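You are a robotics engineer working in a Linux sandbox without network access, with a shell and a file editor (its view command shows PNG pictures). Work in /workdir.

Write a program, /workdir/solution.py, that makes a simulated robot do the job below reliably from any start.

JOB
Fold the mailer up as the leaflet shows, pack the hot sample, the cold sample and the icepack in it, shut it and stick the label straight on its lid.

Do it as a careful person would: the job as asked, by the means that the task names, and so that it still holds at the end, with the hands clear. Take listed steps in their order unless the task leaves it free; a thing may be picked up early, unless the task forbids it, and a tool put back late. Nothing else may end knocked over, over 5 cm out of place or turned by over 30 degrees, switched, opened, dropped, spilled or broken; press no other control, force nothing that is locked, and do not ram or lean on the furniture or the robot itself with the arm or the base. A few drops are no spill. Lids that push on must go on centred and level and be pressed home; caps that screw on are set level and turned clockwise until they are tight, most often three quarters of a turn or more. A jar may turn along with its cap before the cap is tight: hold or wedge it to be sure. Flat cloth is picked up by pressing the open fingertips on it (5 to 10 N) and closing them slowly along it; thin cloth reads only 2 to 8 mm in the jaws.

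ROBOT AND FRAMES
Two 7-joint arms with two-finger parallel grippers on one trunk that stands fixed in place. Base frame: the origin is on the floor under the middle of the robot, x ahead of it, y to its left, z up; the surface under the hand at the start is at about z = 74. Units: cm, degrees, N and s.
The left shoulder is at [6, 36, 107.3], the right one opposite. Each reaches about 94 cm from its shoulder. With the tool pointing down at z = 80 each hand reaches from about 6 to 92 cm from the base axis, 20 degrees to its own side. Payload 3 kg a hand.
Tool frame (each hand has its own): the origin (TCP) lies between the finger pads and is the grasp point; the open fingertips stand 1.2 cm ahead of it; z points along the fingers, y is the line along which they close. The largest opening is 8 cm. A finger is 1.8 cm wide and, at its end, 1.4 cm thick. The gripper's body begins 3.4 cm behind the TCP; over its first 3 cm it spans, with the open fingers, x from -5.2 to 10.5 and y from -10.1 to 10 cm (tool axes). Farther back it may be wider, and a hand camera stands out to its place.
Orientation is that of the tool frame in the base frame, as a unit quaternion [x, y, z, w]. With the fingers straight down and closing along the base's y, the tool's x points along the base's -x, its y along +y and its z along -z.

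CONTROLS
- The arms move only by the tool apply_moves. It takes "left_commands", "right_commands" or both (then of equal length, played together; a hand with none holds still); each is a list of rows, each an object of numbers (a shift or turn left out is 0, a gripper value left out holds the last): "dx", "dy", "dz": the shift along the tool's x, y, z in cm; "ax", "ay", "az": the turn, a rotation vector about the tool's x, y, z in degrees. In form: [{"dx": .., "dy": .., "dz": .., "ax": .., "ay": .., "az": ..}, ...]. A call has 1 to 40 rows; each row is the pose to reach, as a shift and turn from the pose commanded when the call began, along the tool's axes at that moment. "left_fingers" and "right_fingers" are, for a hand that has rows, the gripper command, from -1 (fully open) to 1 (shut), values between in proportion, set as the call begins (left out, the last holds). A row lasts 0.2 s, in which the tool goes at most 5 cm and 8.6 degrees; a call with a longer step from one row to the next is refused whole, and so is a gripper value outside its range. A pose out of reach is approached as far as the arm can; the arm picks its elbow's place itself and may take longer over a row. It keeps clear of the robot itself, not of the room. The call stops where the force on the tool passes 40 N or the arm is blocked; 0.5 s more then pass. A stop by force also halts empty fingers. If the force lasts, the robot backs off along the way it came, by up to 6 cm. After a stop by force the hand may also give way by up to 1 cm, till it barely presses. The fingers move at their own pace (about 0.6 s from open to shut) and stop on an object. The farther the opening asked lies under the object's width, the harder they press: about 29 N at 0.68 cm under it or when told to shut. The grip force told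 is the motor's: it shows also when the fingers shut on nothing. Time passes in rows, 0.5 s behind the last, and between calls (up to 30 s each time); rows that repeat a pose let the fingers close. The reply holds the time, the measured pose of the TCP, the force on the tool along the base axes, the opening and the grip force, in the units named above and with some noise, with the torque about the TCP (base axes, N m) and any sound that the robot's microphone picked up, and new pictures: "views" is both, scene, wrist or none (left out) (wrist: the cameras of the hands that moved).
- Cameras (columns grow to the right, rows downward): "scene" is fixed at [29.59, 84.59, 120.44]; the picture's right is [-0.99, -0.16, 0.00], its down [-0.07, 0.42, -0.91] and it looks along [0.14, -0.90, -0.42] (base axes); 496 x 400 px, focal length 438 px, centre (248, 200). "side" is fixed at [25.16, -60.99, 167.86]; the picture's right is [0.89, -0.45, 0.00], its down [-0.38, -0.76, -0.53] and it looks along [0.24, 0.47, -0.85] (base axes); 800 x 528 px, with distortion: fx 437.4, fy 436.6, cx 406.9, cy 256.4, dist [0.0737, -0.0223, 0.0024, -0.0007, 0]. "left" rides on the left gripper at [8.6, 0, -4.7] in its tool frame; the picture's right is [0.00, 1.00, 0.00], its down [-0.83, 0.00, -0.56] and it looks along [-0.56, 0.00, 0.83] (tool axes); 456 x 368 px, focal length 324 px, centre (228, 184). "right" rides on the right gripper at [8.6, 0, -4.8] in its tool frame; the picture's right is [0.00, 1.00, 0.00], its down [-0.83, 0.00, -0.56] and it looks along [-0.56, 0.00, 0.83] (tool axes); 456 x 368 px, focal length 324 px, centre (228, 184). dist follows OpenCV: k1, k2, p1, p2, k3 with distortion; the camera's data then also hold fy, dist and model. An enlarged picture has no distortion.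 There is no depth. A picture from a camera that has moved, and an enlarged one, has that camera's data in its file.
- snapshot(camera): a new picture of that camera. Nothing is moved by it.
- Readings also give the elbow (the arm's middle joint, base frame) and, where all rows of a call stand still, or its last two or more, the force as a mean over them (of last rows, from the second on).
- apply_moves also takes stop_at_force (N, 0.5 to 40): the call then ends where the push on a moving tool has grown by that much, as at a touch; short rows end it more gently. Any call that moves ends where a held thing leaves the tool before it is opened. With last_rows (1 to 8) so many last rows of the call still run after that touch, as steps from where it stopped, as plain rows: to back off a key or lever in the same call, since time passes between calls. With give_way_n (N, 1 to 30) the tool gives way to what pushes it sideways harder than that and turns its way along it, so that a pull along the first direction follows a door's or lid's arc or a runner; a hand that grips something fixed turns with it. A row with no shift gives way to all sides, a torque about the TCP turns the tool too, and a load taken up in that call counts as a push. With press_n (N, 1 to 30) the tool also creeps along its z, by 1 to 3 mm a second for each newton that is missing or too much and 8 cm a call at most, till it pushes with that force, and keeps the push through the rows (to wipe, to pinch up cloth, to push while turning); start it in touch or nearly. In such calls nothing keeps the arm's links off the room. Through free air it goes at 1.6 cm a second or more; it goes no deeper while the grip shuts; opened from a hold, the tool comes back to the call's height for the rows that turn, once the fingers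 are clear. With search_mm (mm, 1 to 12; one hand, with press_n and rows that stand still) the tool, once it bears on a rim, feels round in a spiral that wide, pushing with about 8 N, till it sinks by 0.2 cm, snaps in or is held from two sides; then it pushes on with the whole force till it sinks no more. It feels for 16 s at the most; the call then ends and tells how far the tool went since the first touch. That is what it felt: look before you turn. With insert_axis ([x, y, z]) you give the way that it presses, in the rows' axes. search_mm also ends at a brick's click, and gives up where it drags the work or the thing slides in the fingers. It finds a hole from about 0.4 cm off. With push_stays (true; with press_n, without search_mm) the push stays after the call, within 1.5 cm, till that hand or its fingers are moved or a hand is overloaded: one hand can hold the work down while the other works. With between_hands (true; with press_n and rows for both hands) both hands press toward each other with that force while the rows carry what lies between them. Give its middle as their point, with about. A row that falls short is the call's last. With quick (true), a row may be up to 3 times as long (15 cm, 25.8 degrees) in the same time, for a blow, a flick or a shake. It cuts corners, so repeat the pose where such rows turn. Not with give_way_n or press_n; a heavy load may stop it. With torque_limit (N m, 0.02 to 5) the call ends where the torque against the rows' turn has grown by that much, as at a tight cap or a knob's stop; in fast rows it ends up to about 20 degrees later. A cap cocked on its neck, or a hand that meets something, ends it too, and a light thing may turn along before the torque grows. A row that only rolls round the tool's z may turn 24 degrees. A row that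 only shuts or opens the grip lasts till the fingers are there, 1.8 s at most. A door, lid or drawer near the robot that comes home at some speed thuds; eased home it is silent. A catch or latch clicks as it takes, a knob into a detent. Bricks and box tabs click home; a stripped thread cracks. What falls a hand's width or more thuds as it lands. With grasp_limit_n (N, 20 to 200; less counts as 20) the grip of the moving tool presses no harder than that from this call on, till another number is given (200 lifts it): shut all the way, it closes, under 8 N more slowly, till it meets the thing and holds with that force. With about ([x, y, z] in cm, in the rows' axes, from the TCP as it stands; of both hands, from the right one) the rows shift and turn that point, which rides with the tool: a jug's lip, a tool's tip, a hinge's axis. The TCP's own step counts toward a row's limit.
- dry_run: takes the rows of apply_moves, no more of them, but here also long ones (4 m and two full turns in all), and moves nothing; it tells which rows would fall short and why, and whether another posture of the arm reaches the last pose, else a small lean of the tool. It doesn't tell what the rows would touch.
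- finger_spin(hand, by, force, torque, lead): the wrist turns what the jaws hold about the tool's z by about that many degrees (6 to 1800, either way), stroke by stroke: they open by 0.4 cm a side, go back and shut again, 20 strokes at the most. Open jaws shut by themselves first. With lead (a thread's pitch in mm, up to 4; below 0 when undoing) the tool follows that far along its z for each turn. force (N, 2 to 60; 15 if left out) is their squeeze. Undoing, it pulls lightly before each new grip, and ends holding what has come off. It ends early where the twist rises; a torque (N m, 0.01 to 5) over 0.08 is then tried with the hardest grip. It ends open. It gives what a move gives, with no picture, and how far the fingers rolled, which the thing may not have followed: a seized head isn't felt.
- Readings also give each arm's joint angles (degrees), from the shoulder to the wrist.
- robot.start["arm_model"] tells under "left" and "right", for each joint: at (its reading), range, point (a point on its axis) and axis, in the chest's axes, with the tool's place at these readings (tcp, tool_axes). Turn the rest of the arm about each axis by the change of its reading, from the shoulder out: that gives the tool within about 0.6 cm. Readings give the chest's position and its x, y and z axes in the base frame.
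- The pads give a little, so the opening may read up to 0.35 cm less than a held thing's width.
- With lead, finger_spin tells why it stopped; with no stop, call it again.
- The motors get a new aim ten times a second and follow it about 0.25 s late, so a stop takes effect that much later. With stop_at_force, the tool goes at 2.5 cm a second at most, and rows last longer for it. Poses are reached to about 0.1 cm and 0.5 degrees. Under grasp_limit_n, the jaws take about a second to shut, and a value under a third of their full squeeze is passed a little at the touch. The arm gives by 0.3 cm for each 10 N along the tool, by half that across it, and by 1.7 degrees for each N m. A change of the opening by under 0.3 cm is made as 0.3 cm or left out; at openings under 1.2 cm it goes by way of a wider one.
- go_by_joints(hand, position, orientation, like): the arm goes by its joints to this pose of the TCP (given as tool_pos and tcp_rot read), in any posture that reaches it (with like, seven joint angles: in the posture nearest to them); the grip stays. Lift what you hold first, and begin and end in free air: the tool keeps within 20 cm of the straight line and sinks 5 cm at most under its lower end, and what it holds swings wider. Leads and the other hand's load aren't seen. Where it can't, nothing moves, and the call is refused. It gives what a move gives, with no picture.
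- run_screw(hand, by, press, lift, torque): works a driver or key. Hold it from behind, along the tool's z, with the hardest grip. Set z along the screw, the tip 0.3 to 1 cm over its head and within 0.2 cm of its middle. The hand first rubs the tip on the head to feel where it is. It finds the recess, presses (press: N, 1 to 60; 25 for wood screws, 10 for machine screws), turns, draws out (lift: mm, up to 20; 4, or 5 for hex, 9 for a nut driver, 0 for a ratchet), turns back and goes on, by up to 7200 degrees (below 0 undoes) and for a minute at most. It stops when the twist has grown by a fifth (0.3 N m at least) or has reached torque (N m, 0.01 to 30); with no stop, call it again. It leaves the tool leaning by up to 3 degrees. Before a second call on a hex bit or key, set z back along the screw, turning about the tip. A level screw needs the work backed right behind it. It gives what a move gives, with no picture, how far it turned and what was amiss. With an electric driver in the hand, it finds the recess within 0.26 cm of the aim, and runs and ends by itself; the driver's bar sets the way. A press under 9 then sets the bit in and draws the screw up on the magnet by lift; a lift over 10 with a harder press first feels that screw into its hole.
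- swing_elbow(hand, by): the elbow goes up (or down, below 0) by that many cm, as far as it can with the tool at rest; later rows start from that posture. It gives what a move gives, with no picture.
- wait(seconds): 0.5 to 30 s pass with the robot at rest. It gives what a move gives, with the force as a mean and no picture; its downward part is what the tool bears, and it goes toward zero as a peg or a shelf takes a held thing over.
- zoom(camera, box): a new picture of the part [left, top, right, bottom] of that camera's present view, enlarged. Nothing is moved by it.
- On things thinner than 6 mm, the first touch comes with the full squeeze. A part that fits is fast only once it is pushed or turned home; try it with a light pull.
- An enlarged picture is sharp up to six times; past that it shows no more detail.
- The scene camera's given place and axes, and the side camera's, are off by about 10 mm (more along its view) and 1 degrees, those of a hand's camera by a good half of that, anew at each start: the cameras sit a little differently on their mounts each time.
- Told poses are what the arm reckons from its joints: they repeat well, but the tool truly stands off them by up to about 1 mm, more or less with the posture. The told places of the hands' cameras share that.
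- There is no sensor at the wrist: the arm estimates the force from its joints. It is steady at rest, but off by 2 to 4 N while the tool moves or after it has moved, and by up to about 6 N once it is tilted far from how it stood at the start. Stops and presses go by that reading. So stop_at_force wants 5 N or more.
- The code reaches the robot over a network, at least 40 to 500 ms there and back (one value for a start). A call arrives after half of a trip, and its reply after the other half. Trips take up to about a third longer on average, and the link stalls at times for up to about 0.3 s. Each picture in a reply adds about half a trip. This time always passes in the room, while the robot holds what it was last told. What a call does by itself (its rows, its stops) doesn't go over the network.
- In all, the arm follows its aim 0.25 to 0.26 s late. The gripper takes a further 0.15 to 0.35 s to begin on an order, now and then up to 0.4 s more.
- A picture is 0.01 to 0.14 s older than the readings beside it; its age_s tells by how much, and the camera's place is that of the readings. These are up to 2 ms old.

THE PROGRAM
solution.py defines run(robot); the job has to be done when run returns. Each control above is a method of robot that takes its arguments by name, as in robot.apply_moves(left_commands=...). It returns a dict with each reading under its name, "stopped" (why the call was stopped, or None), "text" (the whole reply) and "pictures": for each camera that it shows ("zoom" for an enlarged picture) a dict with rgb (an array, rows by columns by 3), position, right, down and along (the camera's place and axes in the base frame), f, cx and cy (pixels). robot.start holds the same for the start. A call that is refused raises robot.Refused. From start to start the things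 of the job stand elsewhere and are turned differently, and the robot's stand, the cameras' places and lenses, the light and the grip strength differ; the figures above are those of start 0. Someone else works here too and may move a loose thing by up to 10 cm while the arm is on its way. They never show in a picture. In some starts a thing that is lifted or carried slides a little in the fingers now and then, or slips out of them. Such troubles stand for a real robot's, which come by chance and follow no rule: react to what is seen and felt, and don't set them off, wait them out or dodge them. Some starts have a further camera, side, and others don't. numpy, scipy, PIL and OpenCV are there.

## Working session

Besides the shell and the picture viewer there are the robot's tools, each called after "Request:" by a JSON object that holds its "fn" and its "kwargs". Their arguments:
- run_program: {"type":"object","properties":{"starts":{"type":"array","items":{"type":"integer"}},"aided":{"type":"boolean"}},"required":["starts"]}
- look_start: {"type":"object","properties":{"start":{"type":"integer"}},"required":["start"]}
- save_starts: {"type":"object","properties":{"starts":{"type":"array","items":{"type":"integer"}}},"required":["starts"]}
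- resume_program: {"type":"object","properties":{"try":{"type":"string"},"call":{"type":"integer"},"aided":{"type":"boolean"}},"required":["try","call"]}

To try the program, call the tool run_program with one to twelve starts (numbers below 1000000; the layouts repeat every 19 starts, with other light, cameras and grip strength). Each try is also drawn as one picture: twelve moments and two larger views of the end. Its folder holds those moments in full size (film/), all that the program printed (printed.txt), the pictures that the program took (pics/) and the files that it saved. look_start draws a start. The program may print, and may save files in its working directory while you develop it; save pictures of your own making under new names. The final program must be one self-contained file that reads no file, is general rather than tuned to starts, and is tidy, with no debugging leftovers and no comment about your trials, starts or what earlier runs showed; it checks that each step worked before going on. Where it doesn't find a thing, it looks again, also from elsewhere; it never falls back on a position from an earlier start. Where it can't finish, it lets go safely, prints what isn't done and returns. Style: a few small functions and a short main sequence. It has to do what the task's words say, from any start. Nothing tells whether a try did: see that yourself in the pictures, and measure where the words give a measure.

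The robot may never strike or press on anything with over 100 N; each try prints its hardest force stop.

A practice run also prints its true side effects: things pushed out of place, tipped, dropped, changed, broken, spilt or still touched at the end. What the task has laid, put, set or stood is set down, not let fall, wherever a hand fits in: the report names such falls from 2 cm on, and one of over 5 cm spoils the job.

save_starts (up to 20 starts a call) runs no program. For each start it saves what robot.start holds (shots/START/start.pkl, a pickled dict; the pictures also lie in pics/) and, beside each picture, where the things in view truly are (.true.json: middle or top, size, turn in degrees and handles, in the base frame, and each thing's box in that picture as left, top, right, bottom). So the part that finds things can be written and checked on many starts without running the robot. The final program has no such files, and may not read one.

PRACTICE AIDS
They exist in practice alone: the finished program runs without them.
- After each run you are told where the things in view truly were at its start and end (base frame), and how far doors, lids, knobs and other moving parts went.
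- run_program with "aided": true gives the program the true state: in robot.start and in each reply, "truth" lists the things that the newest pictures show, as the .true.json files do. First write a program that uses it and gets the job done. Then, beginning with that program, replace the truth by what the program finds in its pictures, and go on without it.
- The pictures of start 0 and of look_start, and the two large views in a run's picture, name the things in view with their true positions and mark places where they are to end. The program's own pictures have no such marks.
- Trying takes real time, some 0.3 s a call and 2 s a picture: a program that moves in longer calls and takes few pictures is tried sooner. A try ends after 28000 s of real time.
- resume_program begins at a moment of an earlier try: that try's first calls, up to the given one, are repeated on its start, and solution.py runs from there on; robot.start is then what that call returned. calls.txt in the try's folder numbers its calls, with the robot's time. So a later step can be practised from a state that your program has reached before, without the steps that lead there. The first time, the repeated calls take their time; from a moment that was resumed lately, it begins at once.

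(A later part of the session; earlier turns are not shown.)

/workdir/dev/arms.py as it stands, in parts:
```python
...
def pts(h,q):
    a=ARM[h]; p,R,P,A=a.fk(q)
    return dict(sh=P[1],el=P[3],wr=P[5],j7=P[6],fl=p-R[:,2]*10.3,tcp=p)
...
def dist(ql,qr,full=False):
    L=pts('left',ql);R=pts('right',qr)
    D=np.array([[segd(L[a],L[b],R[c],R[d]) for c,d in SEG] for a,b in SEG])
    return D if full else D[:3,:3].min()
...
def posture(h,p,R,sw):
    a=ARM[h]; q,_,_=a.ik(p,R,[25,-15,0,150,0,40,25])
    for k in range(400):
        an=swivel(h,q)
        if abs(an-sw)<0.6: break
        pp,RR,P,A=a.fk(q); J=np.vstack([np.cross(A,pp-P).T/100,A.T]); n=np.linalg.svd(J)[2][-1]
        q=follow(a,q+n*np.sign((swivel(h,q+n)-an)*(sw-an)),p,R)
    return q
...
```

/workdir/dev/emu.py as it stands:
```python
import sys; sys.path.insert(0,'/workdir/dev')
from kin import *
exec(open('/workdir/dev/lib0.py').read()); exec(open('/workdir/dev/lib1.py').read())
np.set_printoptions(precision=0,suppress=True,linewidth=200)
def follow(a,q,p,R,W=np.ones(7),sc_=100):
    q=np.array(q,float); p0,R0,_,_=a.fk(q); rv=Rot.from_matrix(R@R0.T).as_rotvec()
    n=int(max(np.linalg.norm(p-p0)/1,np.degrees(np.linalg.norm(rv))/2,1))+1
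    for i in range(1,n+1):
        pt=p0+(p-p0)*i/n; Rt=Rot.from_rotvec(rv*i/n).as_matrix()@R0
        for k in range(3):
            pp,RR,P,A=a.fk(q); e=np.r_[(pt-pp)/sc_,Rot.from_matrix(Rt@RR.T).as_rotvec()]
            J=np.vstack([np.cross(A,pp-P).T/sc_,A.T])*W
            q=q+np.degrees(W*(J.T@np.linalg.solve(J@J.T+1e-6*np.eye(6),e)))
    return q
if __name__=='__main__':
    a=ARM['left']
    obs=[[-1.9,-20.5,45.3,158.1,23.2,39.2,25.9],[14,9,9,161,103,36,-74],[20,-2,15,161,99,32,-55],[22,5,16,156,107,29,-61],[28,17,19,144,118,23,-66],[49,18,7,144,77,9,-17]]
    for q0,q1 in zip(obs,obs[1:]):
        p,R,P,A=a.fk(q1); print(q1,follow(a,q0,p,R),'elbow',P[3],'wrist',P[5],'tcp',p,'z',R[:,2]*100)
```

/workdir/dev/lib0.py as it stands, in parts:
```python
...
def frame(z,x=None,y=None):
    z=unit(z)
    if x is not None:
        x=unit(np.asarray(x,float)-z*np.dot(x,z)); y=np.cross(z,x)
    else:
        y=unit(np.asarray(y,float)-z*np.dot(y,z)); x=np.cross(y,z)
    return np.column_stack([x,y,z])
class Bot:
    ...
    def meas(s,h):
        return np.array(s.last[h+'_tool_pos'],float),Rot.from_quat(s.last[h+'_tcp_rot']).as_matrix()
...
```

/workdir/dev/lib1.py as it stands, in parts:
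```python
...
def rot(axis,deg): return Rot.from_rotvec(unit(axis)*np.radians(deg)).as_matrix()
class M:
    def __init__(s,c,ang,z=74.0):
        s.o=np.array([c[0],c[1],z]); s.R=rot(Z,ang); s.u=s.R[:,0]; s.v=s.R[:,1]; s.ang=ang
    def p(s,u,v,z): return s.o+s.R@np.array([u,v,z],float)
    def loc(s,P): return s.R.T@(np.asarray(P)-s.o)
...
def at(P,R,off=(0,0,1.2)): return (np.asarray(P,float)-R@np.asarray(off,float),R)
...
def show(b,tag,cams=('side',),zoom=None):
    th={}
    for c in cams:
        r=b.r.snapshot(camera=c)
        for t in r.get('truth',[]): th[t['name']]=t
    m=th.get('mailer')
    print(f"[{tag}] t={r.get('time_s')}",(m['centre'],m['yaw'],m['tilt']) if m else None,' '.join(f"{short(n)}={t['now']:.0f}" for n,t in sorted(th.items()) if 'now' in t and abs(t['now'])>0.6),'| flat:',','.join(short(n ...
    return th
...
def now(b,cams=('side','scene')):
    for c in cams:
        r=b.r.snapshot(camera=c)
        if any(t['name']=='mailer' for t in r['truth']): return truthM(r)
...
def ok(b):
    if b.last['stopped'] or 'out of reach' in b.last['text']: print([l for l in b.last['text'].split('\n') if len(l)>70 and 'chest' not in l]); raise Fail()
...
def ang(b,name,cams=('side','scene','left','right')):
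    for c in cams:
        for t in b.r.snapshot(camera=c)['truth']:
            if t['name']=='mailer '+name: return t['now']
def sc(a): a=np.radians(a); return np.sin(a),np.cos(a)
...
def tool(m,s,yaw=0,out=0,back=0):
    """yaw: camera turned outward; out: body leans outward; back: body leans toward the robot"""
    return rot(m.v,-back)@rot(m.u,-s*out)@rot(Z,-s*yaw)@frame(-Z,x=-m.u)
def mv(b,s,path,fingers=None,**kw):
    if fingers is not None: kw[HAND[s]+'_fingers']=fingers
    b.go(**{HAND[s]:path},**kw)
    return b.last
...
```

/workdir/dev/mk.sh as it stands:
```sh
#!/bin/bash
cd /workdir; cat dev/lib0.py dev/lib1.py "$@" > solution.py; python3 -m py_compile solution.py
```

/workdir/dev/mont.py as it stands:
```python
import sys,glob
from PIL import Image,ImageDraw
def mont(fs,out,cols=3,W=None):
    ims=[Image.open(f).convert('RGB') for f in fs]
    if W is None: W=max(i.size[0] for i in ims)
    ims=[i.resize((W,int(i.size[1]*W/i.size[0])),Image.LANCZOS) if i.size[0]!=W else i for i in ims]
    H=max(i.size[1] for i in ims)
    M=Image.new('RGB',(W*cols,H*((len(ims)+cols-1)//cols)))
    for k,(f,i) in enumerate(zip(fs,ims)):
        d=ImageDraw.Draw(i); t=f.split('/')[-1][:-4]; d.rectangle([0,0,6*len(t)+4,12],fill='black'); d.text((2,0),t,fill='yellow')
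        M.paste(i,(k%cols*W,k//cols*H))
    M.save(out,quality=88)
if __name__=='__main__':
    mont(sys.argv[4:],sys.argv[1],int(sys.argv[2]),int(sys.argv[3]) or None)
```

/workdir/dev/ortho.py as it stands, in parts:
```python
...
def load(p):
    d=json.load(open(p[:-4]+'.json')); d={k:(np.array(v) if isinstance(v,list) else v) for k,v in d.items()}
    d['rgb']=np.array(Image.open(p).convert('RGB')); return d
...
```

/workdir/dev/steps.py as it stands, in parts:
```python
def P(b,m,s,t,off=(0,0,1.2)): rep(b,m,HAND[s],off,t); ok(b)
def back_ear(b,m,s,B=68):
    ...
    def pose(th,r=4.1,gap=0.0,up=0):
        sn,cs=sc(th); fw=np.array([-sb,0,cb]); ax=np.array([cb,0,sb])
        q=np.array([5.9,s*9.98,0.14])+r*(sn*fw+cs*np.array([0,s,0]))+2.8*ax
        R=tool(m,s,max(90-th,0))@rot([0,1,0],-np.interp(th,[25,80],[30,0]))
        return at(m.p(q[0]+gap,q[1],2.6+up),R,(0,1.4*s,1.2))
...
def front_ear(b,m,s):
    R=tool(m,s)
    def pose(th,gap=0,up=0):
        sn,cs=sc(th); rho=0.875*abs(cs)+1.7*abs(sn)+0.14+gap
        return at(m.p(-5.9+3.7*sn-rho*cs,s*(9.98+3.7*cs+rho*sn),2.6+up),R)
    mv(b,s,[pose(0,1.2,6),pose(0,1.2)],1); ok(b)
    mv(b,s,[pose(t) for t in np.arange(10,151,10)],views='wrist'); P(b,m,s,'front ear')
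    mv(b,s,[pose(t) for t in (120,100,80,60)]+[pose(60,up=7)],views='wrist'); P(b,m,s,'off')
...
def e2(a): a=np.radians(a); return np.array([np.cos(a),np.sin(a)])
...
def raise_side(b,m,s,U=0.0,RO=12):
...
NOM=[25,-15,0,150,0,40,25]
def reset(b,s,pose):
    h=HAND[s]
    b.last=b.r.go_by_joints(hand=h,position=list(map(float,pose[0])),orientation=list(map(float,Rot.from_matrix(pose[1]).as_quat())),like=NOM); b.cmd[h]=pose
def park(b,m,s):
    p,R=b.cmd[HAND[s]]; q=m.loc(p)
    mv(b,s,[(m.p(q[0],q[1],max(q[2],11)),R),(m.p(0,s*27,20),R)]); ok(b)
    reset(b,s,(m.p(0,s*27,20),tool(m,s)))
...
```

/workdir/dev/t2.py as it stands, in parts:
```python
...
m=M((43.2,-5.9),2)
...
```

```bash
cd /workdir; python3 - <<'E'
s=open('dev/steps.py').read()
s=s.replace("def reset(b,s,pose):","OUT=[94,-46,-75,152,-54,58,63]\ndef mirror(q): return [-q[0],q[1],-q[2],q[3],-q[4],q[5],-q[6]]\ndef reset(b,s,pose,like=None):").replace("like=NOM)","like=like or NOM)")
open('dev/steps.py','w').write(s)
E
cat > dev/e48.py <<'E'
HIDE={'Rfe'}
JOINTS=True
def main(b):
    p,R=b.cmd['right']; mv(b,-1,[(p-0.3*Z,R)],step=0.2); m=now(b)
    reset(b,1,(m.p(0,27,20),tool(m,1)),OUT); print(b.last['left_joint angles'],b.last['left_elbow'])
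    back_ear(b,m,1,B=65); front_ear(b,m,1); park(b,m,1); m=now(b)
    raise_side(b,m,1)
    mv(b,1,[at(m.p(0,a,z),tool(m,1,0,40),(0,-1.4,1.2)) for a,z in ((10,10.5),(16,10),(23,10),(24,16))],step=2)
    show(b,'creased',('side','scene','left'))
E
dev/mk.sh dev/steps.py dev/e48.py; python3 -c "
import pickle
S=pickle.load(open('shots/0/start.pkl','rb'))
for h in('left','right'): print(h,{k:v for k,v in S['arm_model'][h].items() if k in('at','range','axis','point')})"
```

```text
left {'at': [8.02, -17.62, 7.75, 145.57, 3.0, 51.93, 13.57], 'range': [[-164.0, 164.0], [-99.0, 99.0], [-164.0, 164.0], [6.0, 174.0], [-164.0, 164.0], [-33.0, 179.0], [-209.0, 119.0]], 'point': [[6.0, 36.0, 0.0], [6.0, 36.0, 0.0], [-3.47, 37.34, 30.12], [4.09, 35.15, 32.59], [38.31, 26.44, 15.41], [38.31, 26.44, 15.41], [46.87, 24.37, 4.71]], 'axis': [[0.0, 0.0, -1.0], [0.1396, 0.9902, 0.0], [0.2998, -0.0423, -0.9531], [0.2655, 0.9633, 0.0408], [-0.7654, 0.1848, 0.6165], [0.2345, 0.9721, -0.0004], [-0.0001, 0.0004, 1.0]]}
right {'at': [23.2, 3.64, 4.98, 128.24, -0.42, 48.15, 28.44], 'range': [[-164.0, 164.0], [-99.0, 99.0], [-164.0, 164.0], [6.0, 174.0], [-164.0, 164.0], [-33.0, 179.0], [-209.0, 119.0]], 'point': [[6.0, -36.0, 0.0], [6.0, -36.0, 0.0], [7.85, -35.21, 31.54], [15.1, -31.32, 31.01], [45.12, -15.13, 11.53], [45.12, -15.13, 11.53], [52.85, -10.94, 0.82]], 'axis': [[0.0, 0.0, 1.0], [-0.3939, 0.9192, 0.0], [0.0584, 0.025, 0.998], [-0.472, 0.8816, 0.0055], [0.6547, 0.3547, -0.6675], [-0.4763, 0.8793, 0.0001], [-0.0003, -0.0001, -1.0]]}
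```

Request:
{"fn": "resume_program", "kwargs": {"try": "054_start16", "call": 53, "aided": true}}

```text
start 16: the program ran to its end; ended at 154 s after 27 calls; force stops 0; side effects: sample box front is still touched; picture: runs/057_start16/film.png
truly, at the start (base frame, cm): mailer middle [38.5, -7.3, 74.1], turned -88.0 degrees; hot sample middle [56.5, 29.9, 75.2], turned 12.0 degrees; mailer inside top [38.9, -7.3, 74.3], turned -88.0 degrees; cold sample middle [54.6, 37.1, 75.2], turned 15.0 degrees; icepack middle [52.7, 44.4, 75.2], turned 18.0 degrees; label middle [46.2, -41.2, 81.5], turned -115.0 degrees; sample box leaflet middle [80.9, -15.8, 87.3], turned -105.0 degrees; sample tray middle [54.6, 37.1, 74.4], turned 15.0 degrees; mailer tuck flap middle [65.0, -6.6, 74.1], turned to -0.0 degrees (shut 90.0, open 0.0); mailer right lid wing middle [56.8, -18.4, 74.1], turned to 0.0 degrees (shut 90.0, open 0.0); mailer lid middle [56.4, -6.8, 74.1], turned to -0.0 degrees (shut 90.0, open 0.0); mailer right back ear middle [47.8, -19.7, 74.1], turned to 0.0 degrees (shut 90.0, open 0.0); mailer left inner wall middle [38.0, 13.1, 74.1], turned to 0.0 degrees (shut 90.0, open 0.0); mailer back wall middle [47.6, -7.1, 74.1], turned to -0.0 degrees (shut 90.0, open 0.0); mailer left wall top middle [38.1, 9.7, 74.1], turned to 0.0 degrees (shut 90.0, open 0.0); mailer left back ear middle [47.1, 5.5, 74.1], turned to 0.0 degrees (shut 90.0, open 0.0)
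truly, at the end (base frame, cm): mailer middle [43.3, -5.9, 74.2], turned -88.0 degrees; hot sample middle [56.5, 29.9, 75.2], turned 12.0 degrees; mailer inside top [43.7, -5.9, 74.3], turned -88.0 degrees; cold sample middle [54.6, 37.1, 75.2], turned 15.0 degrees; icepack middle [52.7, 44.4, 75.2], turned 18.0 degrees; label middle [46.2, -41.2, 81.5], turned -115.0 degrees; mailer right front ear middle [40.4, -16.8, 77.2], turned to 71.3 degrees (shut 90.0, open 0.0); mailer right outer wall middle [43.9, -19.4, 74.2], turned to 0.8 degrees (shut 90.0, open 0.0); mailer front wall middle [37.4, -6.1, 77.3], turned to 89.5 degrees (shut 90.0, open 0.0); mailer right wall top middle [44.1, -22.8, 74.2], turned to 0.0 degrees (shut 90.0, open 0.0); mailer right back ear middle [48.7, -16.4, 78.0], turned to 73.4 degrees (shut 90.0, open 0.0); mailer left inner wall middle [42.6, 10.7, 82.0], turned to 1.4 degrees (shut 90.0, open 0.0); mailer right inner wall middle [44.2, -26.3, 74.3], turned to -0.0 degrees (shut 90.0, open 0.0); mailer left wall top middle [42.7, 9.0, 79.0], turned to 12.9 degrees (shut 90.0, open 0.0); mailer back wall middle [50.6, -5.6, 77.0], turned to 64.2 degrees (shut 90.0, open 0.0); mailer left front ear middle [39.6, 4.2, 77.2], turned to 85.9 degrees (shut 90.0, open 0.0)
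truly, parts that move: mailer tuck flap turns from 90 (shut) to 0 (open) degrees: -0 at the start, -0 to -0 on the way, -0 at the end; mailer right lid wing turns from 90 (shut) to 0 (open) degrees: 0 at the start, 0 to 0.1 on the way, 0.1 at the end; mailer lid turns from 90 (shut) to 0 (open) degrees: -0 at the start, -0.1 to -0 on the way, -0.1 at the end; mailer right back ear turns from 90 (shut) to 0 (open) degrees: 0 at the start, 0 to 73.6 on the way, 73.4 at the end; mailer left inner wall turns from 90 (shut) to 0 (open) degrees: 0 at the start, 0 to 12.6 on the way, 1.4 at the end; mailer back wall turns from 90 (shut) to 0 (open) degrees: -0 at the start, -0 to 65.2 on the way, 64.2 at the end; mailer left wall top turns from 90 (shut) to 0 (open) degrees: 0 at the start, 0 to 31.2 on the way, 12.9 at the end; mailer left back ear turns from 90 (shut) to 0 (open) degrees: 0 at the start, 0 to 149 on the way, 94 at the end
[93.7, -47.7, -74.6, 152.7, -56.0, 59.3, 65.7] [15.4, 57.4, 130.19]
back ear tip [4.42 5.7  2.64] F [-0.3  2.5  0.8] Fo [-2.9 -0.  15.5] 2.98 (array([ 0.1, -0.1,  0.1]), -88.0, 0) B=64.3 F=89.3 Lbe=149.0 Rbe=73.5  [149, -82, -105, 119, -90, 74, 91]
front ear tip [-2.54  7.68  2.63] F [2.  2.3 1. ] Fo [-2.7 -1.9 17.2] 0.0 (array([ 0.2, -0.1,  0.1]), -88.0, 0) B=64.0 F=88.9 Lbe=76.0 Lfe=153.1 Rbe=73.5  [145, -80, -105, 131, -92, 72, 99]
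off tip [-3.76 13.63  9.59] F [-0.7  2.3  0.4] Fo [-0.6 -2.1 13.4] 0.0 (array([ 0.1, -0. ,  0.1]), -87.0, 0) F=89.0 Lbe=76.0 Lfe=78.3 Rbe=73.5  [131, -76, -95, 143, -85, 76, 95]
beside tip [ 0.01 25.81  5.01] F [0.5 0.5 1.8] Fo [-1.   0.8  4.8] 0.0 (array([-0. , -0.2,  2.2]), -87.0, 12) B=64.2 F=79.0 Rbe=73.4 Row=11.6  [36, 15, -21, 152, 91, 43, -67]
25 tip [-0.02 19.51 11.13] F [-1.   2.3  0.1] Fo [-0.9 -0.3  4.3] 0.0 (array([ 0.1, -0.3,  2.3]), -87.0, 12) F=79.0 Lbe=76.0 Lfe=78.3 Liw=8.3 Low=22.6 Lwt=9.2 Rbe=73.4 Row=11.9  [41, 4, -16, 152, 87, 36, -51]
50 tip [-0.05 16.85  8.39] F [2.9 1.8 1. ] Fo [-4.7 -5.9 16.1] 0.0 (array([ 0.1, -0. ,  0.2]), -87.0, 0) F=79.3 Lbe=76.0 Lfe=79.8 Liw=5.6 Low=55.0 Lwt=6.3 Rbe=73.4  [42, 11, -14, 148, 95, 36, -56]
70 tip [-0.06 13.18  9.51] F [0.5 2.6 0.7] Fo [-2.6 -4.1 14.9] 0.0 (array([ 0.1, -0. ,  0.1]), -87.0, 0) F=89.6 Lbe=82.8 Lfe=88.5 Liw=5.0 Low=76.4 Lwt=5.7 Rbe=73.4  [44, 11, -11, 146, 96, 33, -52]
90 tip [-0.03  9.49  9.27] F [ 1.2  5.1 -0.2] Fo [-2.3 -4.2 13.2] 0.0 (array([ 0.1, -0. ,  0.2]), -88.0, 0) F=89.7 Lbe=92.0 Lfe=90.1 Liw=12.5 Low=90.4 Lwt=16.8 Rbe=73.4  [46, 14, -9, 142, 98, 31, -50]
over tip [0.03 8.47 8.88] F [1.  5.4 1.5] Fo [-2.3 -3.9 14.3] 0.0 (array([ 0.2, -0. ,  0.2]), -88.0, 0) F=89.7 Lbe=94.0 Lfe=90.1 Liw=12.6 Low=90.4 Lwt=31.1 Rbe=73.4  [47, 15, -8, 141, 99, 31, -50]
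[up] t=None ([43.4, -5.9, 74.2], -88.0, 0) F=90 Lbe=94 Lfe=90 Liw=13 Low=90 Lwt=31 Rbe=73 Rfe=71 Row=1 | flat: Rwt
[creased] t=None ([43.3, -5.9, 74.2], -88.0, 0) B=64 F=90 Lfe=86 Liw=1 Lwt=13 Rbe=73 Rfe=71 Row=1 | flat: Riw,Rwt
```

```bash
cd /workdir; cat runs/057_start16/calls.txt | tail -28 | tr '\n' ';'; ls runs/057_start16/pics; f=$(ls runs/057_start16/pics/*.png | tail -3); python3 dev/mont.py /tmp/a.jpg 2 700 $f
```

```text
53 102.7 s snapshot;54 103.9 s apply_moves;55 104.1 s snapshot;56 107.2 s go_by_joints;57 110.7 s apply_moves;58 112.2 s apply_moves;59 117.7 s apply_moves;60 120.0 s apply_moves;61 121.8 s apply_moves;62 125.5 s apply_moves;63 127.6 s apply_moves;64 129.6 s apply_moves;65 132.8 s go_by_joints;66 132.9 s snapshot;67 134.7 s apply_moves;68 136.4 s apply_moves;69 137.7 s apply_moves;70 142.0 s apply_moves;71 144.2 s apply_moves;72 145.8 s apply_moves;73 147.5 s apply_moves;74 148.8 s apply_moves;75 149.1 s snapshot;76 149.4 s snapshot;77 152.9 s apply_moves;78 153.1 s snapshot;79 153.3 s snapshot;80 153.6 s snapshot;075_side.json
075_side.png
078_side.json
078_side.png
083_left.json
083_left.png
087_left.json
087_left.png
089_left.json
089_left.png
093_side.json
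093_side.png
096_left.json
096_left.png
097_left.json
097_left.png
099_left.json
099_left.png
099_right.json
099_right.png
100_left.json
100_left.png
100_right.json
100_right.png
101_left.json
101_left.png
102_left.json
102_left.png
103_side.json
103_side.png
104_scene.json
104_scene.png
106_side.json
106_side.png
107_scene.json
107_scene.png
108_left.json
108_left.png
```

View /tmp/a.jpg

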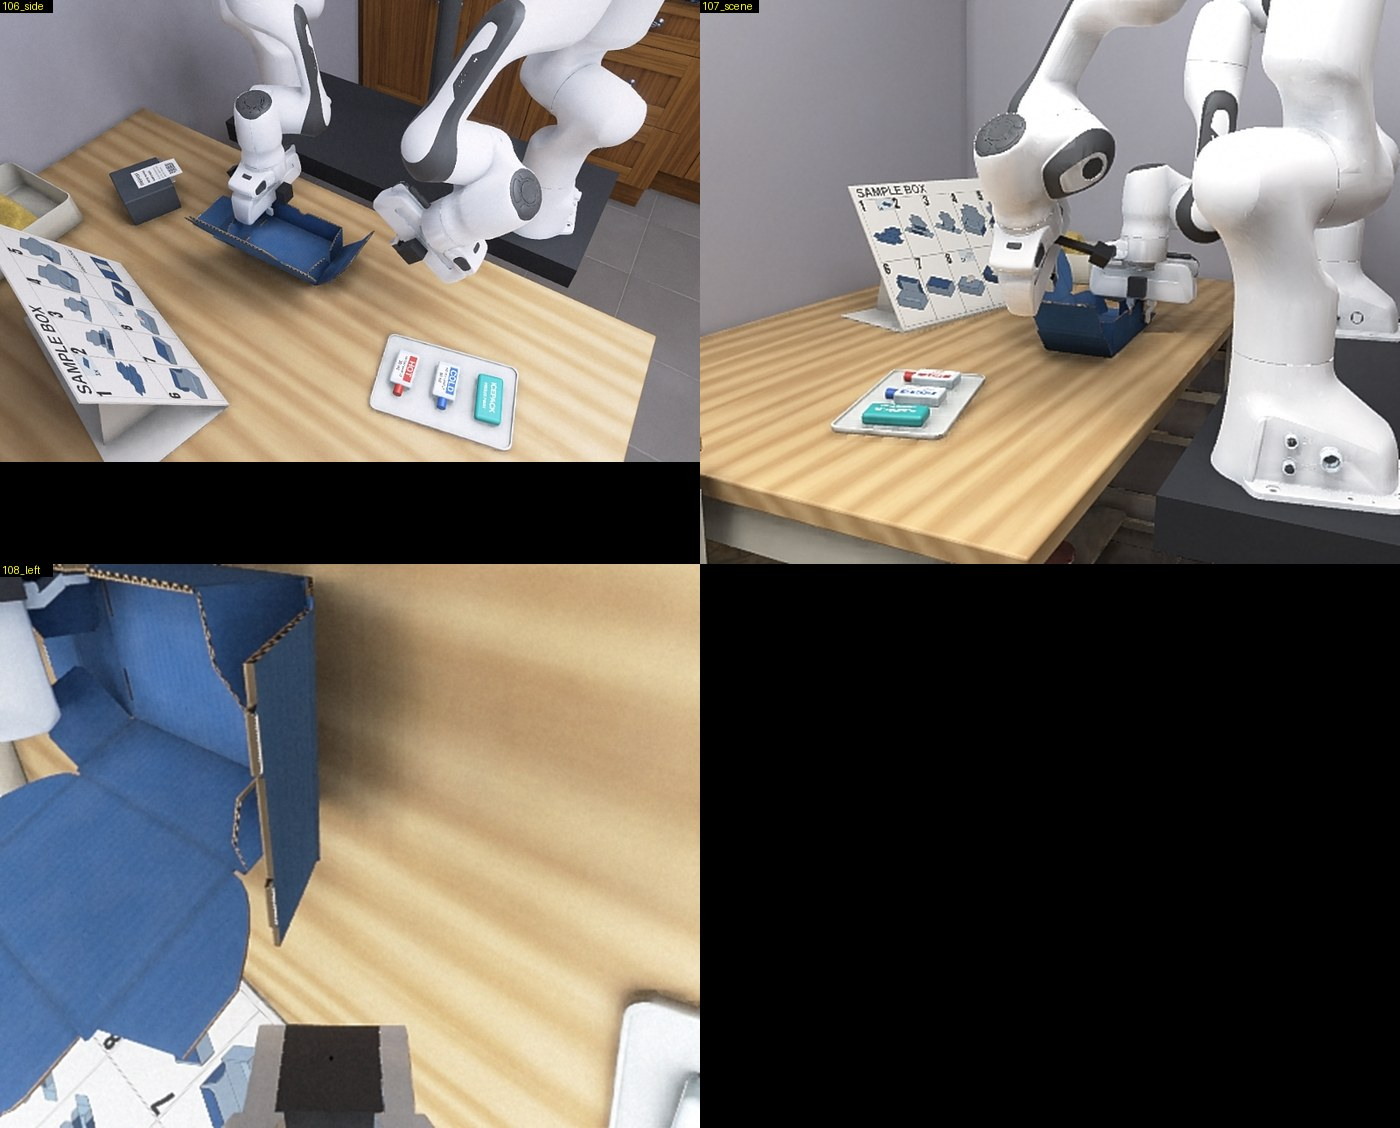

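```bash
cd /workdir; cat >> dev/steps.py <<'E'
def tilted(m,pose,deg):
    Q=rot(m.v,-deg); c=m.p(-5.9,0,0.14); return (c+Q@(pose[0]-c),Q@pose[1])
E
cat > dev/e49.py <<'E'
HIDE={'Rfe'}
def main(b):
    m=now(b); s=1
    p,R=b.cmd['right']; free=(p+0.15*Z,R); print(m.loc(p))
    mv(b,-1,[(p-0.3*Z,R)],step=0.2)
    R=tool(m,1)
    mv(b,1,[at(m.p(10,22,24),R),at(m.p(20,14,24),R),at(m.p(19,5,19.5),R)],1); ok(b)
    mv(b,1,[at(m.p(9,5,19.5),R)],step=1.5,views='wrist'); P(b,m,1,'push'); print(ang(b,'back wall'))
    for u in (7,6,5):
        mv(b,1,[at(m.p(u,5,19.5),R)],step=0.5,views='wrist'); P(b,m,1,'push'); print(ang(b,'back wall'),ang(b,'lid'))
    for d in (2,3,4,5,6):
        q,Q=tilted(m,free,-d)
        mv(b,-1,[(q-0.5*Z,Q)],step=0.2,views='wrist'); P(b,m,-1,f'pitch {d}'); print(b.last['right_wrist_torque'])
    show(b,'pressed',('side','scene'))
    for u in (7,9,14):
        mv(b,1,[at(m.p(u,5,19.5),R)],step=0.5,views='wrist'); P(b,m,1,'back'); print(ang(b,'back wall'),ang(b,'lid'))
    show(b,'latched',('side','scene'))
E
dev/mk.sh dev/steps.py dev/e49.py
```

```text
(no output)
```

Request:
{"fn": "resume_program", "kwargs": {"try": "057_start16", "call": 77, "aided": true}}

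```text
start 16: the program ran to its end; ended at 179 s after 35 calls; force stops 0; side effects: sample box front is still touched; picture: runs/058_start16/film.png
truly, at the start (base frame, cm): mailer middle [38.5, -7.3, 74.1], turned -88.0 degrees; hot sample middle [56.5, 29.9, 75.2], turned 12.0 degrees; mailer inside top [38.9, -7.3, 74.3], turned -88.0 degrees; cold sample middle [54.6, 37.1, 75.2], turned 15.0 degrees; icepack middle [52.7, 44.4, 75.2], turned 18.0 degrees; label middle [46.2, -41.2, 81.5], turned -115.0 degrees; sample box leaflet middle [80.9, -15.8, 87.3], turned -105.0 degrees; sample tray middle [54.6, 37.1, 74.4], turned 15.0 degrees; mailer tuck flap middle [65.0, -6.6, 74.1], turned to -0.0 degrees (shut 90.0, open 0.0); mailer right lid wing middle [56.8, -18.4, 74.1], turned to 0.0 degrees (shut 90.0, open 0.0); mailer lid middle [56.4, -6.8, 74.1], turned to -0.0 degrees (shut 90.0, open 0.0); mailer right back ear middle [47.8, -19.7, 74.1], turned to 0.0 degrees (shut 90.0, open 0.0); mailer left inner wall middle [38.0, 13.1, 74.1], turned to 0.0 degrees (shut 90.0, open 0.0); mailer back wall middle [47.6, -7.1, 74.1], turned to -0.0 degrees (shut 90.0, open 0.0); mailer left wall top middle [38.1, 9.7, 74.1], turned to 0.0 degrees (shut 90.0, open 0.0); mailer left back ear middle [47.1, 5.5, 74.1], turned to 0.0 degrees (shut 90.0, open 0.0)
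truly, at the end (base frame, cm): mailer middle [43.5, -5.8, 74.1], turned -87.0 degrees; hot sample middle [56.5, 29.9, 75.2], turned 12.0 degrees; cold sample middle [54.6, 37.1, 75.2], turned 15.0 degrees; icepack middle [52.7, 44.4, 75.2], turned 18.0 degrees; label middle [46.2, -41.2, 81.5], turned -115.0 degrees; mailer right front ear middle [40.7, -16.8, 77.1], turned to 71.3 degrees (shut 90.0, open 0.0); mailer tuck flap middle [54.6, -5.2, 94.0], turned to 0.2 degrees (shut 90.0, open 0.0); mailer right outer wall middle [44.1, -19.3, 74.2], turned to 0.1 degrees (shut 90.0, open 0.0); mailer front wall middle [37.7, -6.1, 77.3], turned to 92.4 degrees (shut 90.0, open 0.0); mailer right back ear middle [48.3, -16.3, 77.7], turned to 73.4 degrees (shut 90.0, open 0.0); mailer right wall top middle [44.3, -22.8, 74.2], turned to 0.0 degrees (shut 90.0, open 0.0); mailer lid middle [52.5, -5.3, 85.8], turned to 1.3 degrees (shut 90.0, open 0.0); mailer left lid wing middle [51.9, 6.2, 85.8], turned to 0.2 degrees (shut 90.0, open 0.0); mailer right inner wall middle [44.5, -26.2, 74.2], turned to -0.0 degrees (shut 90.0, open 0.0); mailer back wall middle [50.2, -5.5, 77.2], turned to 74.2 degrees (shut 90.0, open 0.0); mailer right lid wing middle [53.1, -16.9, 85.8], turned to 0.1 degrees (shut 90.0, open 0.0)
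truly, parts that move: mailer tuck flap turns from 90 (shut) to 0 (open) degrees: -0 at the start, -0 to 0.2 on the way, 0.2 at the end; mailer right lid wing turns from 90 (shut) to 0 (open) degrees: 0 at the start, 0 to 0.1 on the way, 0.1 at the end; mailer lid turns from 90 (shut) to 0 (open) degrees: -0 at the start, -0.1 to 4.7 on the way, 1.3 at the end; mailer right back ear turns from 90 (shut) to 0 (open) degrees: 0 at the start, 0 to 73.6 on the way, 73.4 at the end; mailer left inner wall turns from 90 (shut) to 0 (open) degrees: 0 at the start, 0 to 12.6 on the way, 1.4 at the end; mailer back wall turns from 90 (shut) to 0 (open) degrees: -0 at the start, -0 to 90.4 on the way, 74.2 at the end; mailer left wall top turns from 90 (shut) to 0 (open) degrees: 0 at the start, 0 to 31.2 on the way, 12.9 at the end; mailer left back ear turns from 90 (shut) to 0 (open) degrees: 0 at the start, 0 to 149 on the way, 94 at the end
[-5.83 -8.6   3.28]
push tip [ 9.07  5.04 19.68] F [ 1.6 -0.5  1. ] Fo [-3.4 -1.3 19.7] 0.0 (array([0.1, 0.1, 0.2]), -87.0, 0) B=83.7 F=89.7 lid=2.0 Rbe=73.4  
83.8
push tip [ 7.06  5.   19.66] F [1.2 1.6 0.7] Fo [-4.6 -1.6 20.8] 0.0 (array([0.1, 0.1, 0.2]), -87.0, 0) B=88.0 F=89.7 lid=2.8 Rbe=73.4  
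88.0 2.6
push tip [ 6.06  5.   19.67] F [1.9 1.  0.5] Fo [-2.8 -1.4 19. ] 0.0 (array([0. , 0.1, 0.2]), -87.0, 0) B=90.4 F=89.6 lid=3.1 Rbe=73.4  
90.4 3.0
push tip [ 5.02  5.03 19.59] F [1.6 1.1 1.4] Fo [-2.7 -1.7 18.3] 0.0 (array([0. , 0.1, 0.2]), -87.0, 0) F=89.5 lid=4.7 Rbe=73.4  
None 4.6
pitch 2 tip [-5.74 -8.58  1.98] F [-4.6 -2.4 20.5] Fo [1.6 1.7 1.5] 0.28 (array([0. , 0.1, 0.2]), -87.0, 0) F=91.1 lid=4.6 Rbe=73.4  
[0.34, -0.2, -0.01]
pitch 3 tip [-5.67 -8.57  2.  ] F [-7.8 -2.7 23.1] Fo [1.8 1.2 1.1] 0.26 (array([0. , 0.1, 0.1]), -87.0, 0) F=92.3 lid=4.6 Rbe=73.4  
[-0.31, -0.25, -0.06]
pitch 4 tip [-5.69 -8.57  2.  ] F [-6.3 -4.7 21.6] Fo [1.6 1.4 1.3] 0.28 (array([0. , 0.1, 0.1]), -87.0, 0) F=92.3 lid=4.6 Rbe=73.4  
[0.33, -0.33, -0.02]
pitch 5 tip [-5.69 -8.57  1.99] F [-5.6 -2.  22.4] Fo [1.5 1.1 1.6] 0.28 (array([0. , 0.1, 0.1]), -87.0, 0) F=92.4 lid=4.6 Rbe=73.4  
[-0.38, -0.43, -0.03]
pitch 6 tip [-5.7  -8.57  1.99] F [-10.2  -0.6  23.9] Fo [1.6 1.4 1.4] 0.3 (array([0.1, 0.1, 0.1]), -87.0, 0) F=92.4 lid=4.7 Rbe=73.4  
[-0.01, -0.49, 0.01]
[pressed] t=None ([43.4, -5.8, 74.1], -87.0, 0) F=92 lid=5 Rbe=73 Rfe=71 | flat: Lwing,Riw,Rwing,Row,Rwt,tuck
back tip [ 7.    5.06 19.64] F [-0.9  0.1  1.8] Fo [-8.6 -1.2 22.7] 0.0 (array([0.1, 0.1, 0.1]), -87.0, 0) B=88.5 F=92.4 lid=2.3 Rbe=73.4  
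88.5 2.4
back tip [ 9.04  5.07 19.63] F [-0.5  0.7  1.5] Fo [-7.  -1.  21.1] 0.0 (array([0.1, 0.1, 0.1]), -87.0, 0) B=83.9 F=92.4 lid=1.9 Rbe=73.4  
83.9 1.9
back tip [14.    5.06 19.63] F [-0.5  1.3  1.8] Fo [-8.  -0.9 22.9] 0.0 (array([0.1, 0.1, 0.1]), -87.0, 0) B=74.3 F=92.4 lid=1.3 Rbe=73.4  
74.3 1.3
[latched] t=None ([43.5, -5.8, 74.1], -87.0, 0) B=74 F=92 lid=1 Rbe=73 Rfe=71 | flat: Lwing,Riw,Rwing,Row,Rwt,tuck
```

```bash
cd /workdir; cat runs/058_start16/calls.txt | tail -36 | tr '\n' ';'; cat > dev/e50.py <<'E'
def main(b):
    m=now(b)
    for c in ('scene','side'):
        r=b.r.snapshot(camera=c); k=r['pictures'][c]; d=m.p(3,-9.5,6)-np.array(k['position'])
        x=k['cx']+k['f']*(d@k['right'])/(d@k['along']); y=k['cy']+k['f']*(d@k['down'])/(d@k['along'])
        w=45
        b.r.zoom(camera=c,box=[x-w,y-w*.8,x+w,y+w*.8])
    b.r.snapshot(camera='left'); b.r.snapshot(camera='right')
    p,R=b.meas('right'); print(m.loc(p),m.R.T@R)
E
dev/mk.sh dev/steps.py dev/e50.py; ls runs/058_start16/film
```

```text
77 152.9 s apply_moves;78 153.1 s snapshot;79 154.3 s apply_moves;80 157.3 s apply_moves;81 159.4 s apply_moves;82 159.7 s snapshot;83 161.2 s apply_moves;84 161.5 s snapshot;85 161.7 s snapshot;86 163.1 s apply_moves;87 163.3 s snapshot;88 163.6 s snapshot;89 164.8 s apply_moves;90 165.0 s snapshot;91 165.3 s snapshot;92 165.5 s snapshot;93 165.8 s snapshot;94 166.0 s snapshot;95 167.0 s apply_moves;96 167.9 s apply_moves;97 168.9 s apply_moves;98 169.8 s apply_moves;99 170.8 s apply_moves;100 171.0 s snapshot;101 171.4 s snapshot;102 173.0 s apply_moves;103 173.2 s snapshot;104 173.5 s snapshot;105 175.1 s apply_moves;106 175.3 s snapshot;107 175.6 s snapshot;108 178.3 s apply_moves;109 178.6 s snapshot;110 178.8 s snapshot;111 179.1 s snapshot;112 179.3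 s snapshot;00_103s.png
01_111s.png
02_118s.png
03_126s.png
04_133s.png
05_142s.png
06_153s.png
07_161s.png
08_165s.png
09_171s.png
10_179s.png
11_179s.png
```

Request:
{"fn": "resume_program", "kwargs": {"try": "058_start16", "call": 99, "aided": true}}

```text
start 16: the program ran to its end; ended at 173 s after 7 calls; force stops 0; side effects: sample box front is still touched; sample box flap is still touched; picture: runs/059_start16/film.png
truly, at the start (base frame, cm): mailer middle [38.5, -7.3, 74.1], turned -88.0 degrees; hot sample middle [56.5, 29.9, 75.2], turned 12.0 degrees; mailer inside top [38.9, -7.3, 74.3], turned -88.0 degrees; cold sample middle [54.6, 37.1, 75.2], turned 15.0 degrees; icepack middle [52.7, 44.4, 75.2], turned 18.0 degrees; label middle [46.2, -41.2, 81.5], turned -115.0 degrees; sample box leaflet middle [80.9, -15.8, 87.3], turned -105.0 degrees; sample tray middle [54.6, 37.1, 74.4], turned 15.0 degrees; mailer tuck flap middle [65.0, -6.6, 74.1], turned to -0.0 degrees (shut 90.0, open 0.0); mailer right lid wing middle [56.8, -18.4, 74.1], turned to 0.0 degrees (shut 90.0, open 0.0); mailer lid middle [56.4, -6.8, 74.1], turned to -0.0 degrees (shut 90.0, open 0.0); mailer right back ear middle [47.8, -19.7, 74.1], turned to 0.0 degrees (shut 90.0, open 0.0); mailer left inner wall middle [38.0, 13.1, 74.1], turned to 0.0 degrees (shut 90.0, open 0.0); mailer back wall middle [47.6, -7.1, 74.1], turned to -0.0 degrees (shut 90.0, open 0.0); mailer left wall top middle [38.1, 9.7, 74.1], turned to 0.0 degrees (shut 90.0, open 0.0); mailer left back ear middle [47.1, 5.5, 74.1], turned to 0.0 degrees (shut 90.0, open 0.0)
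truly, at the end (base frame, cm): mailer middle [43.4, -5.8, 74.1], turned -87.0 degrees; hot sample middle [56.5, 29.9, 75.2], turned 12.0 degrees; mailer inside top [43.8, -5.8, 74.3], turned -87.0 degrees; cold sample middle [54.6, 37.1, 75.2], turned 15.0 degrees; icepack middle [52.7, 44.4, 75.2], turned 18.0 degrees; label middle [46.2, -41.2, 81.5], turned -115.0 degrees; mailer right front ear middle [40.6, -16.8, 77.1], turned to 71.3 degrees (shut 90.0, open 0.0); mailer tuck flap middle [47.3, -5.6, 94.6], turned to 0.2 degrees (shut 90.0, open 0.0); mailer right outer wall middle [44.1, -19.3, 74.2], turned to 0.1 degrees (shut 90.0, open 0.0); mailer front wall middle [37.6, -6.1, 77.3], turned to 92.4 degrees (shut 90.0, open 0.0); mailer right back ear middle [47.2, -16.4, 77.1], turned to 73.4 degrees (shut 90.0, open 0.0); mailer lid middle [48.3, -5.5, 86.1], turned to 4.8 degrees (shut 90.0, open 0.0); mailer right wall top middle [44.2, -22.8, 74.2], turned to 0.0 degrees (shut 90.0, open 0.0); mailer left lid wing middle [47.7, 6.0, 86.2], turned to 0.2 degrees (shut 90.0, open 0.0); mailer right inner wall middle [44.4, -26.2, 74.2], turned to -0.0 degrees (shut 90.0, open 0.0); mailer right lid wing middle [48.9, -17.1, 86.2], turned to 0.1 degrees (shut 90.0, open 0.0)
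truly, parts that move: mailer tuck flap turns from 90 (shut) to 0 (open) degrees: -0 at the start, -0 to 0.2 on the way, 0.2 at the end; mailer right lid wing turns from 90 (shut) to 0 (open) degrees: 0 at the start, 0 to 0.1 on the way, 0.1 at the end; mailer lid turns from 90 (shut) to 0 (open) degrees: -0 at the start, -0.1 to 4.8 on the way, 4.8 at the end; mailer right back ear turns from 90 (shut) to 0 (open) degrees: 0 at the start, 0 to 73.4 on the way, 73.4 at the end; mailer left inner wall turns from 90 (shut) to 0 (open) degrees: 0 at the start, 0 to 1.4 on the way, 1.4 at the end; mailer back wall turns from 90 (shut) to 0 (open) degrees: -0 at the start, -0 to 90.4 on the way, 90.4 at the end; mailer left wall top turns from 90 (shut) to 0 (open) degrees: 0 at the start, 0 to 12.9 on the way, 12.9 at the end; mailer left back ear turns from 90 (shut) to 0 (open) degrees: 0 at the start, 0 to 0 on the way, 0 at the end
[-5.87 -8.55  3.19] [[-0.   -1.   -0.08]
 [-1.    0.    0.01]
 [-0.    0.08 -1.  ]]
```

```bash
cd /workdir; d=$(ls -d runs/059*); ls $d/pics; python3 dev/mont.py /tmp/a.jpg 2 700 $(ls $d/pics/*zoom*.png) $(ls $d/pics/*left.png | tail -1) $(ls $d/pics/*right.png | tail -1)
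```

```text
132_right.json
132_right.png
133_side.json
133_side.png
134_scene.json
134_scene.png
135_zoom.json
135_zoom.png
136_side.json
136_side.png
137_zoom.json
137_zoom.png
138_left.json
138_left.png
139_right.json
139_right.png
```

View /tmp/a.jpg

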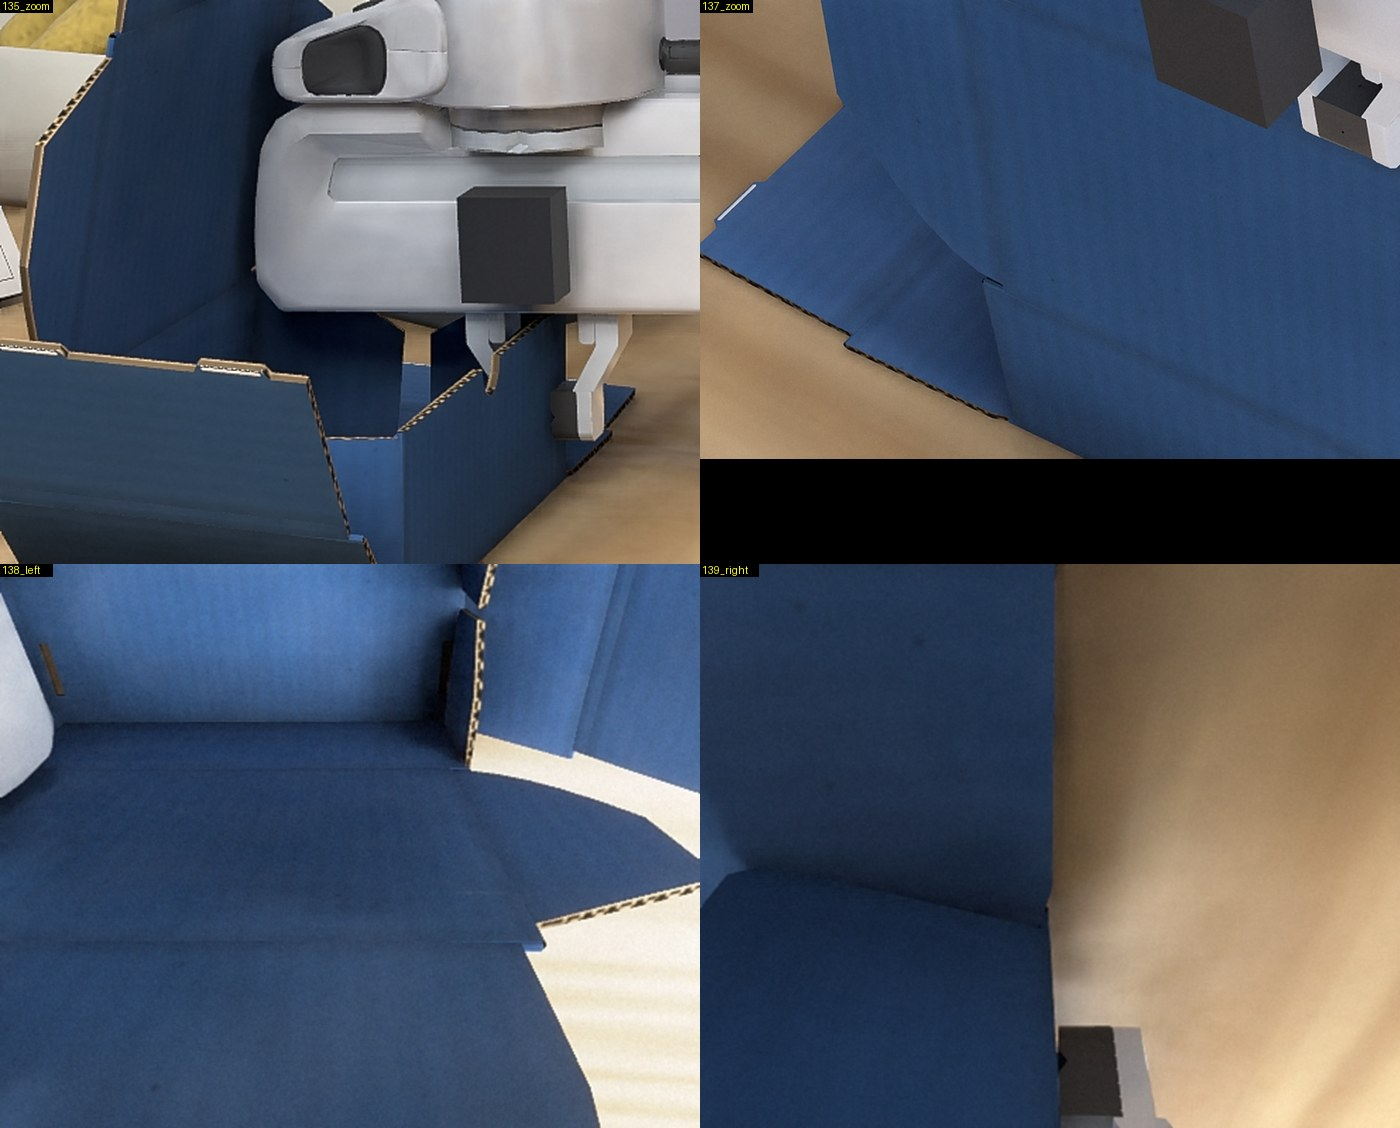

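```bash
cd /workdir/dev; python3 - <<'E'
s=open('lib1.py').read()
s=s.replace("s.v=s.R[:,1]; s.ang=ang","s.v=s.R[:,1]; s.w=s.R[:,2]; s.ang=ang")
s=s.replace("return rot(m.v,-back)@rot(m.u,-s*out)@rot(Z,-s*yaw)@frame(-Z,x=-m.u)","return rot(m.v,-back)@rot(m.u,-s*out)@rot(m.w,-s*yaw)@frame(-m.w,x=-m.u)")
open('lib1.py','w').write(s)
E
cat >> steps.py <<'E'
def tipped(m,phi,slide=0):
    k=M(m.o,m.ang); Q=rot(m.v,phi); c=m.p(5.9,0,0.14)
    k.o=c+Q@(m.o-c)+slide*m.u; k.R=Q@m.R; k.u,k.v,k.w=k.R.T
    return k
def holding(k,s,tf=90,press=0,V=8.6,D=3.35):
    p,R=tilted(k,(k.p(-5.9,s*V,D),tool(k,s,90)),90-tf); return (p-press*Z,R)
def post(k,s,to,tw,ti,r,U,back,w,gap=0):
    """inner finger against the outside of the inner wall, r from its hinge"""
    t=to+tw+ti; n=e2(t-90)
    q=np.array([0,0.14])+6.32*e2(to)+0.69*e2(to+tw)+r*e2(t)+(0.14+gap)*n
    q=q+[0.7*np.sign(n[0])*min(1,abs(n[0])*4),0.875*sc(back)[0]*np.sign(n[1])*min(1,abs(n[1])*4)]
    return at(k.p(U,s*(10.3+q[0]),q[1]),tool(k,s,0,0,back),(0,-s*(w/2+0.7),1.2))
E
cat > t2.py <<'E'
from arms import *
exec(open('steps.py').read())
np.set_printoptions(precision=0)
m=M((43.2,-5.9),2)
qr=[30.6, 16.5, 1.7, 157.3, -7.1, 6.0, -53.5]
for ph in range(0,91,10):
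    k=tipped(m,ph,-np.interp(ph,[20,70],[0,14])); qr=follow(ARM['right'],qr,*holding(k,-1)); P_=pts('right',qr); print(ph,qr,P_['wr'],P_['j7'],P_['el'])
q=posture('left',m.p(0,27,20),tool(m,1),0)
for a in [(0,0,0,3,-3.5,90),(45,8,8,3,-3.5,90),(90,8,8,3,-3.5,90),(90,40,12,3.5,-2,55),(90,78,12,4.4,0,20)]:
    q=follow(ARM['left'],q,*post(k,1,*a,4.6)); P_=pts('left',q); print(a,q,P_['wr'],P_['j7'],P_['tcp'],round(dist(q,qr),1))
E
python3 t2.py
```

```text
0 [ 30.  16.   3. 157.  -6.   6. -53.] [ 31. -20.  98.] [ 38. -15.  87.] [ 20. -27. 135.]
10 [ 18.  14.  14. 152.   4.  24. -65.] [ 34. -19. 101.] [ 40. -15.  89.] [ 20. -29. 136.]
20 [ 14.  14.  15. 144.   8.  40. -70.] [ 39. -18. 103.] [ 43. -15.  91.] [ 21. -30. 136.]
30 [ 13.  15.  16. 140.  11.  53. -72.] [ 41. -17. 105.] [ 43. -15.  91.] [ 21. -30. 136.]
40 [ 11.  17.  16. 135.  13.  66. -73.] [ 44. -17. 105.] [ 43. -15.  92.] [ 22. -30. 135.]
50 [ 10.  20.  16. 130.  14.  77. -74.] [ 46. -17. 105.] [ 44. -14.  92.] [ 24. -30. 134.]
60 [ 10.  25.  16. 125.  15.  87. -74.] [ 49. -17. 104.] [ 44. -14.  91.] [ 26. -30. 133.]
70 [  9.  31.  15. 121.  16.  96. -74.] [ 51. -17. 101.] [ 44. -14.  90.] [ 28. -30. 130.]
80 [  8.  40.  15. 110.  16. 107. -72.] [ 56. -17.  98.] [ 46. -14.  88.] [ 32. -30. 126.]
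90 [  8.  50.  15.  99.  17. 118. -70.] [ 59. -17.  94.] [ 49. -14.  86.] [ 35. -30. 122.]
(0, 0, 0, 3, -3.5, 90) [ 29.  -6.   7. 168.   2.  18.  35.] [ 26.  22. 105.] [33. 17. 95.] [33. 17. 85.] 36.0
(45, 8, 8, 3, -3.5, 90) [ 27.   4.   5. 154.  -1.  21.  34.] [ 34.  19. 105.] [41. 14. 95.] [41. 14. 85.] 31.1
(90, 8, 8, 3, -3.5, 90) [ 30.  14.   6. 140.  -3.  27.  40.] [ 39.  13. 105.] [45.  7. 95.] [45.  7. 85.] 23.6
(90, 40, 12, 3.5, -2, 55) [ 21.  30.  12. 114.  14.  66.  25.] [ 50.   9. 105.] [51.  5. 91.] [45.  5. 83.] 20.4
(90, 78, 12, 4.4, 0, 20) [ 17.  55.  15.  88.  21. 101.  27.] [59.  7. 95.] [52.  3. 84.] [43.  2. 80.] 17.4
```

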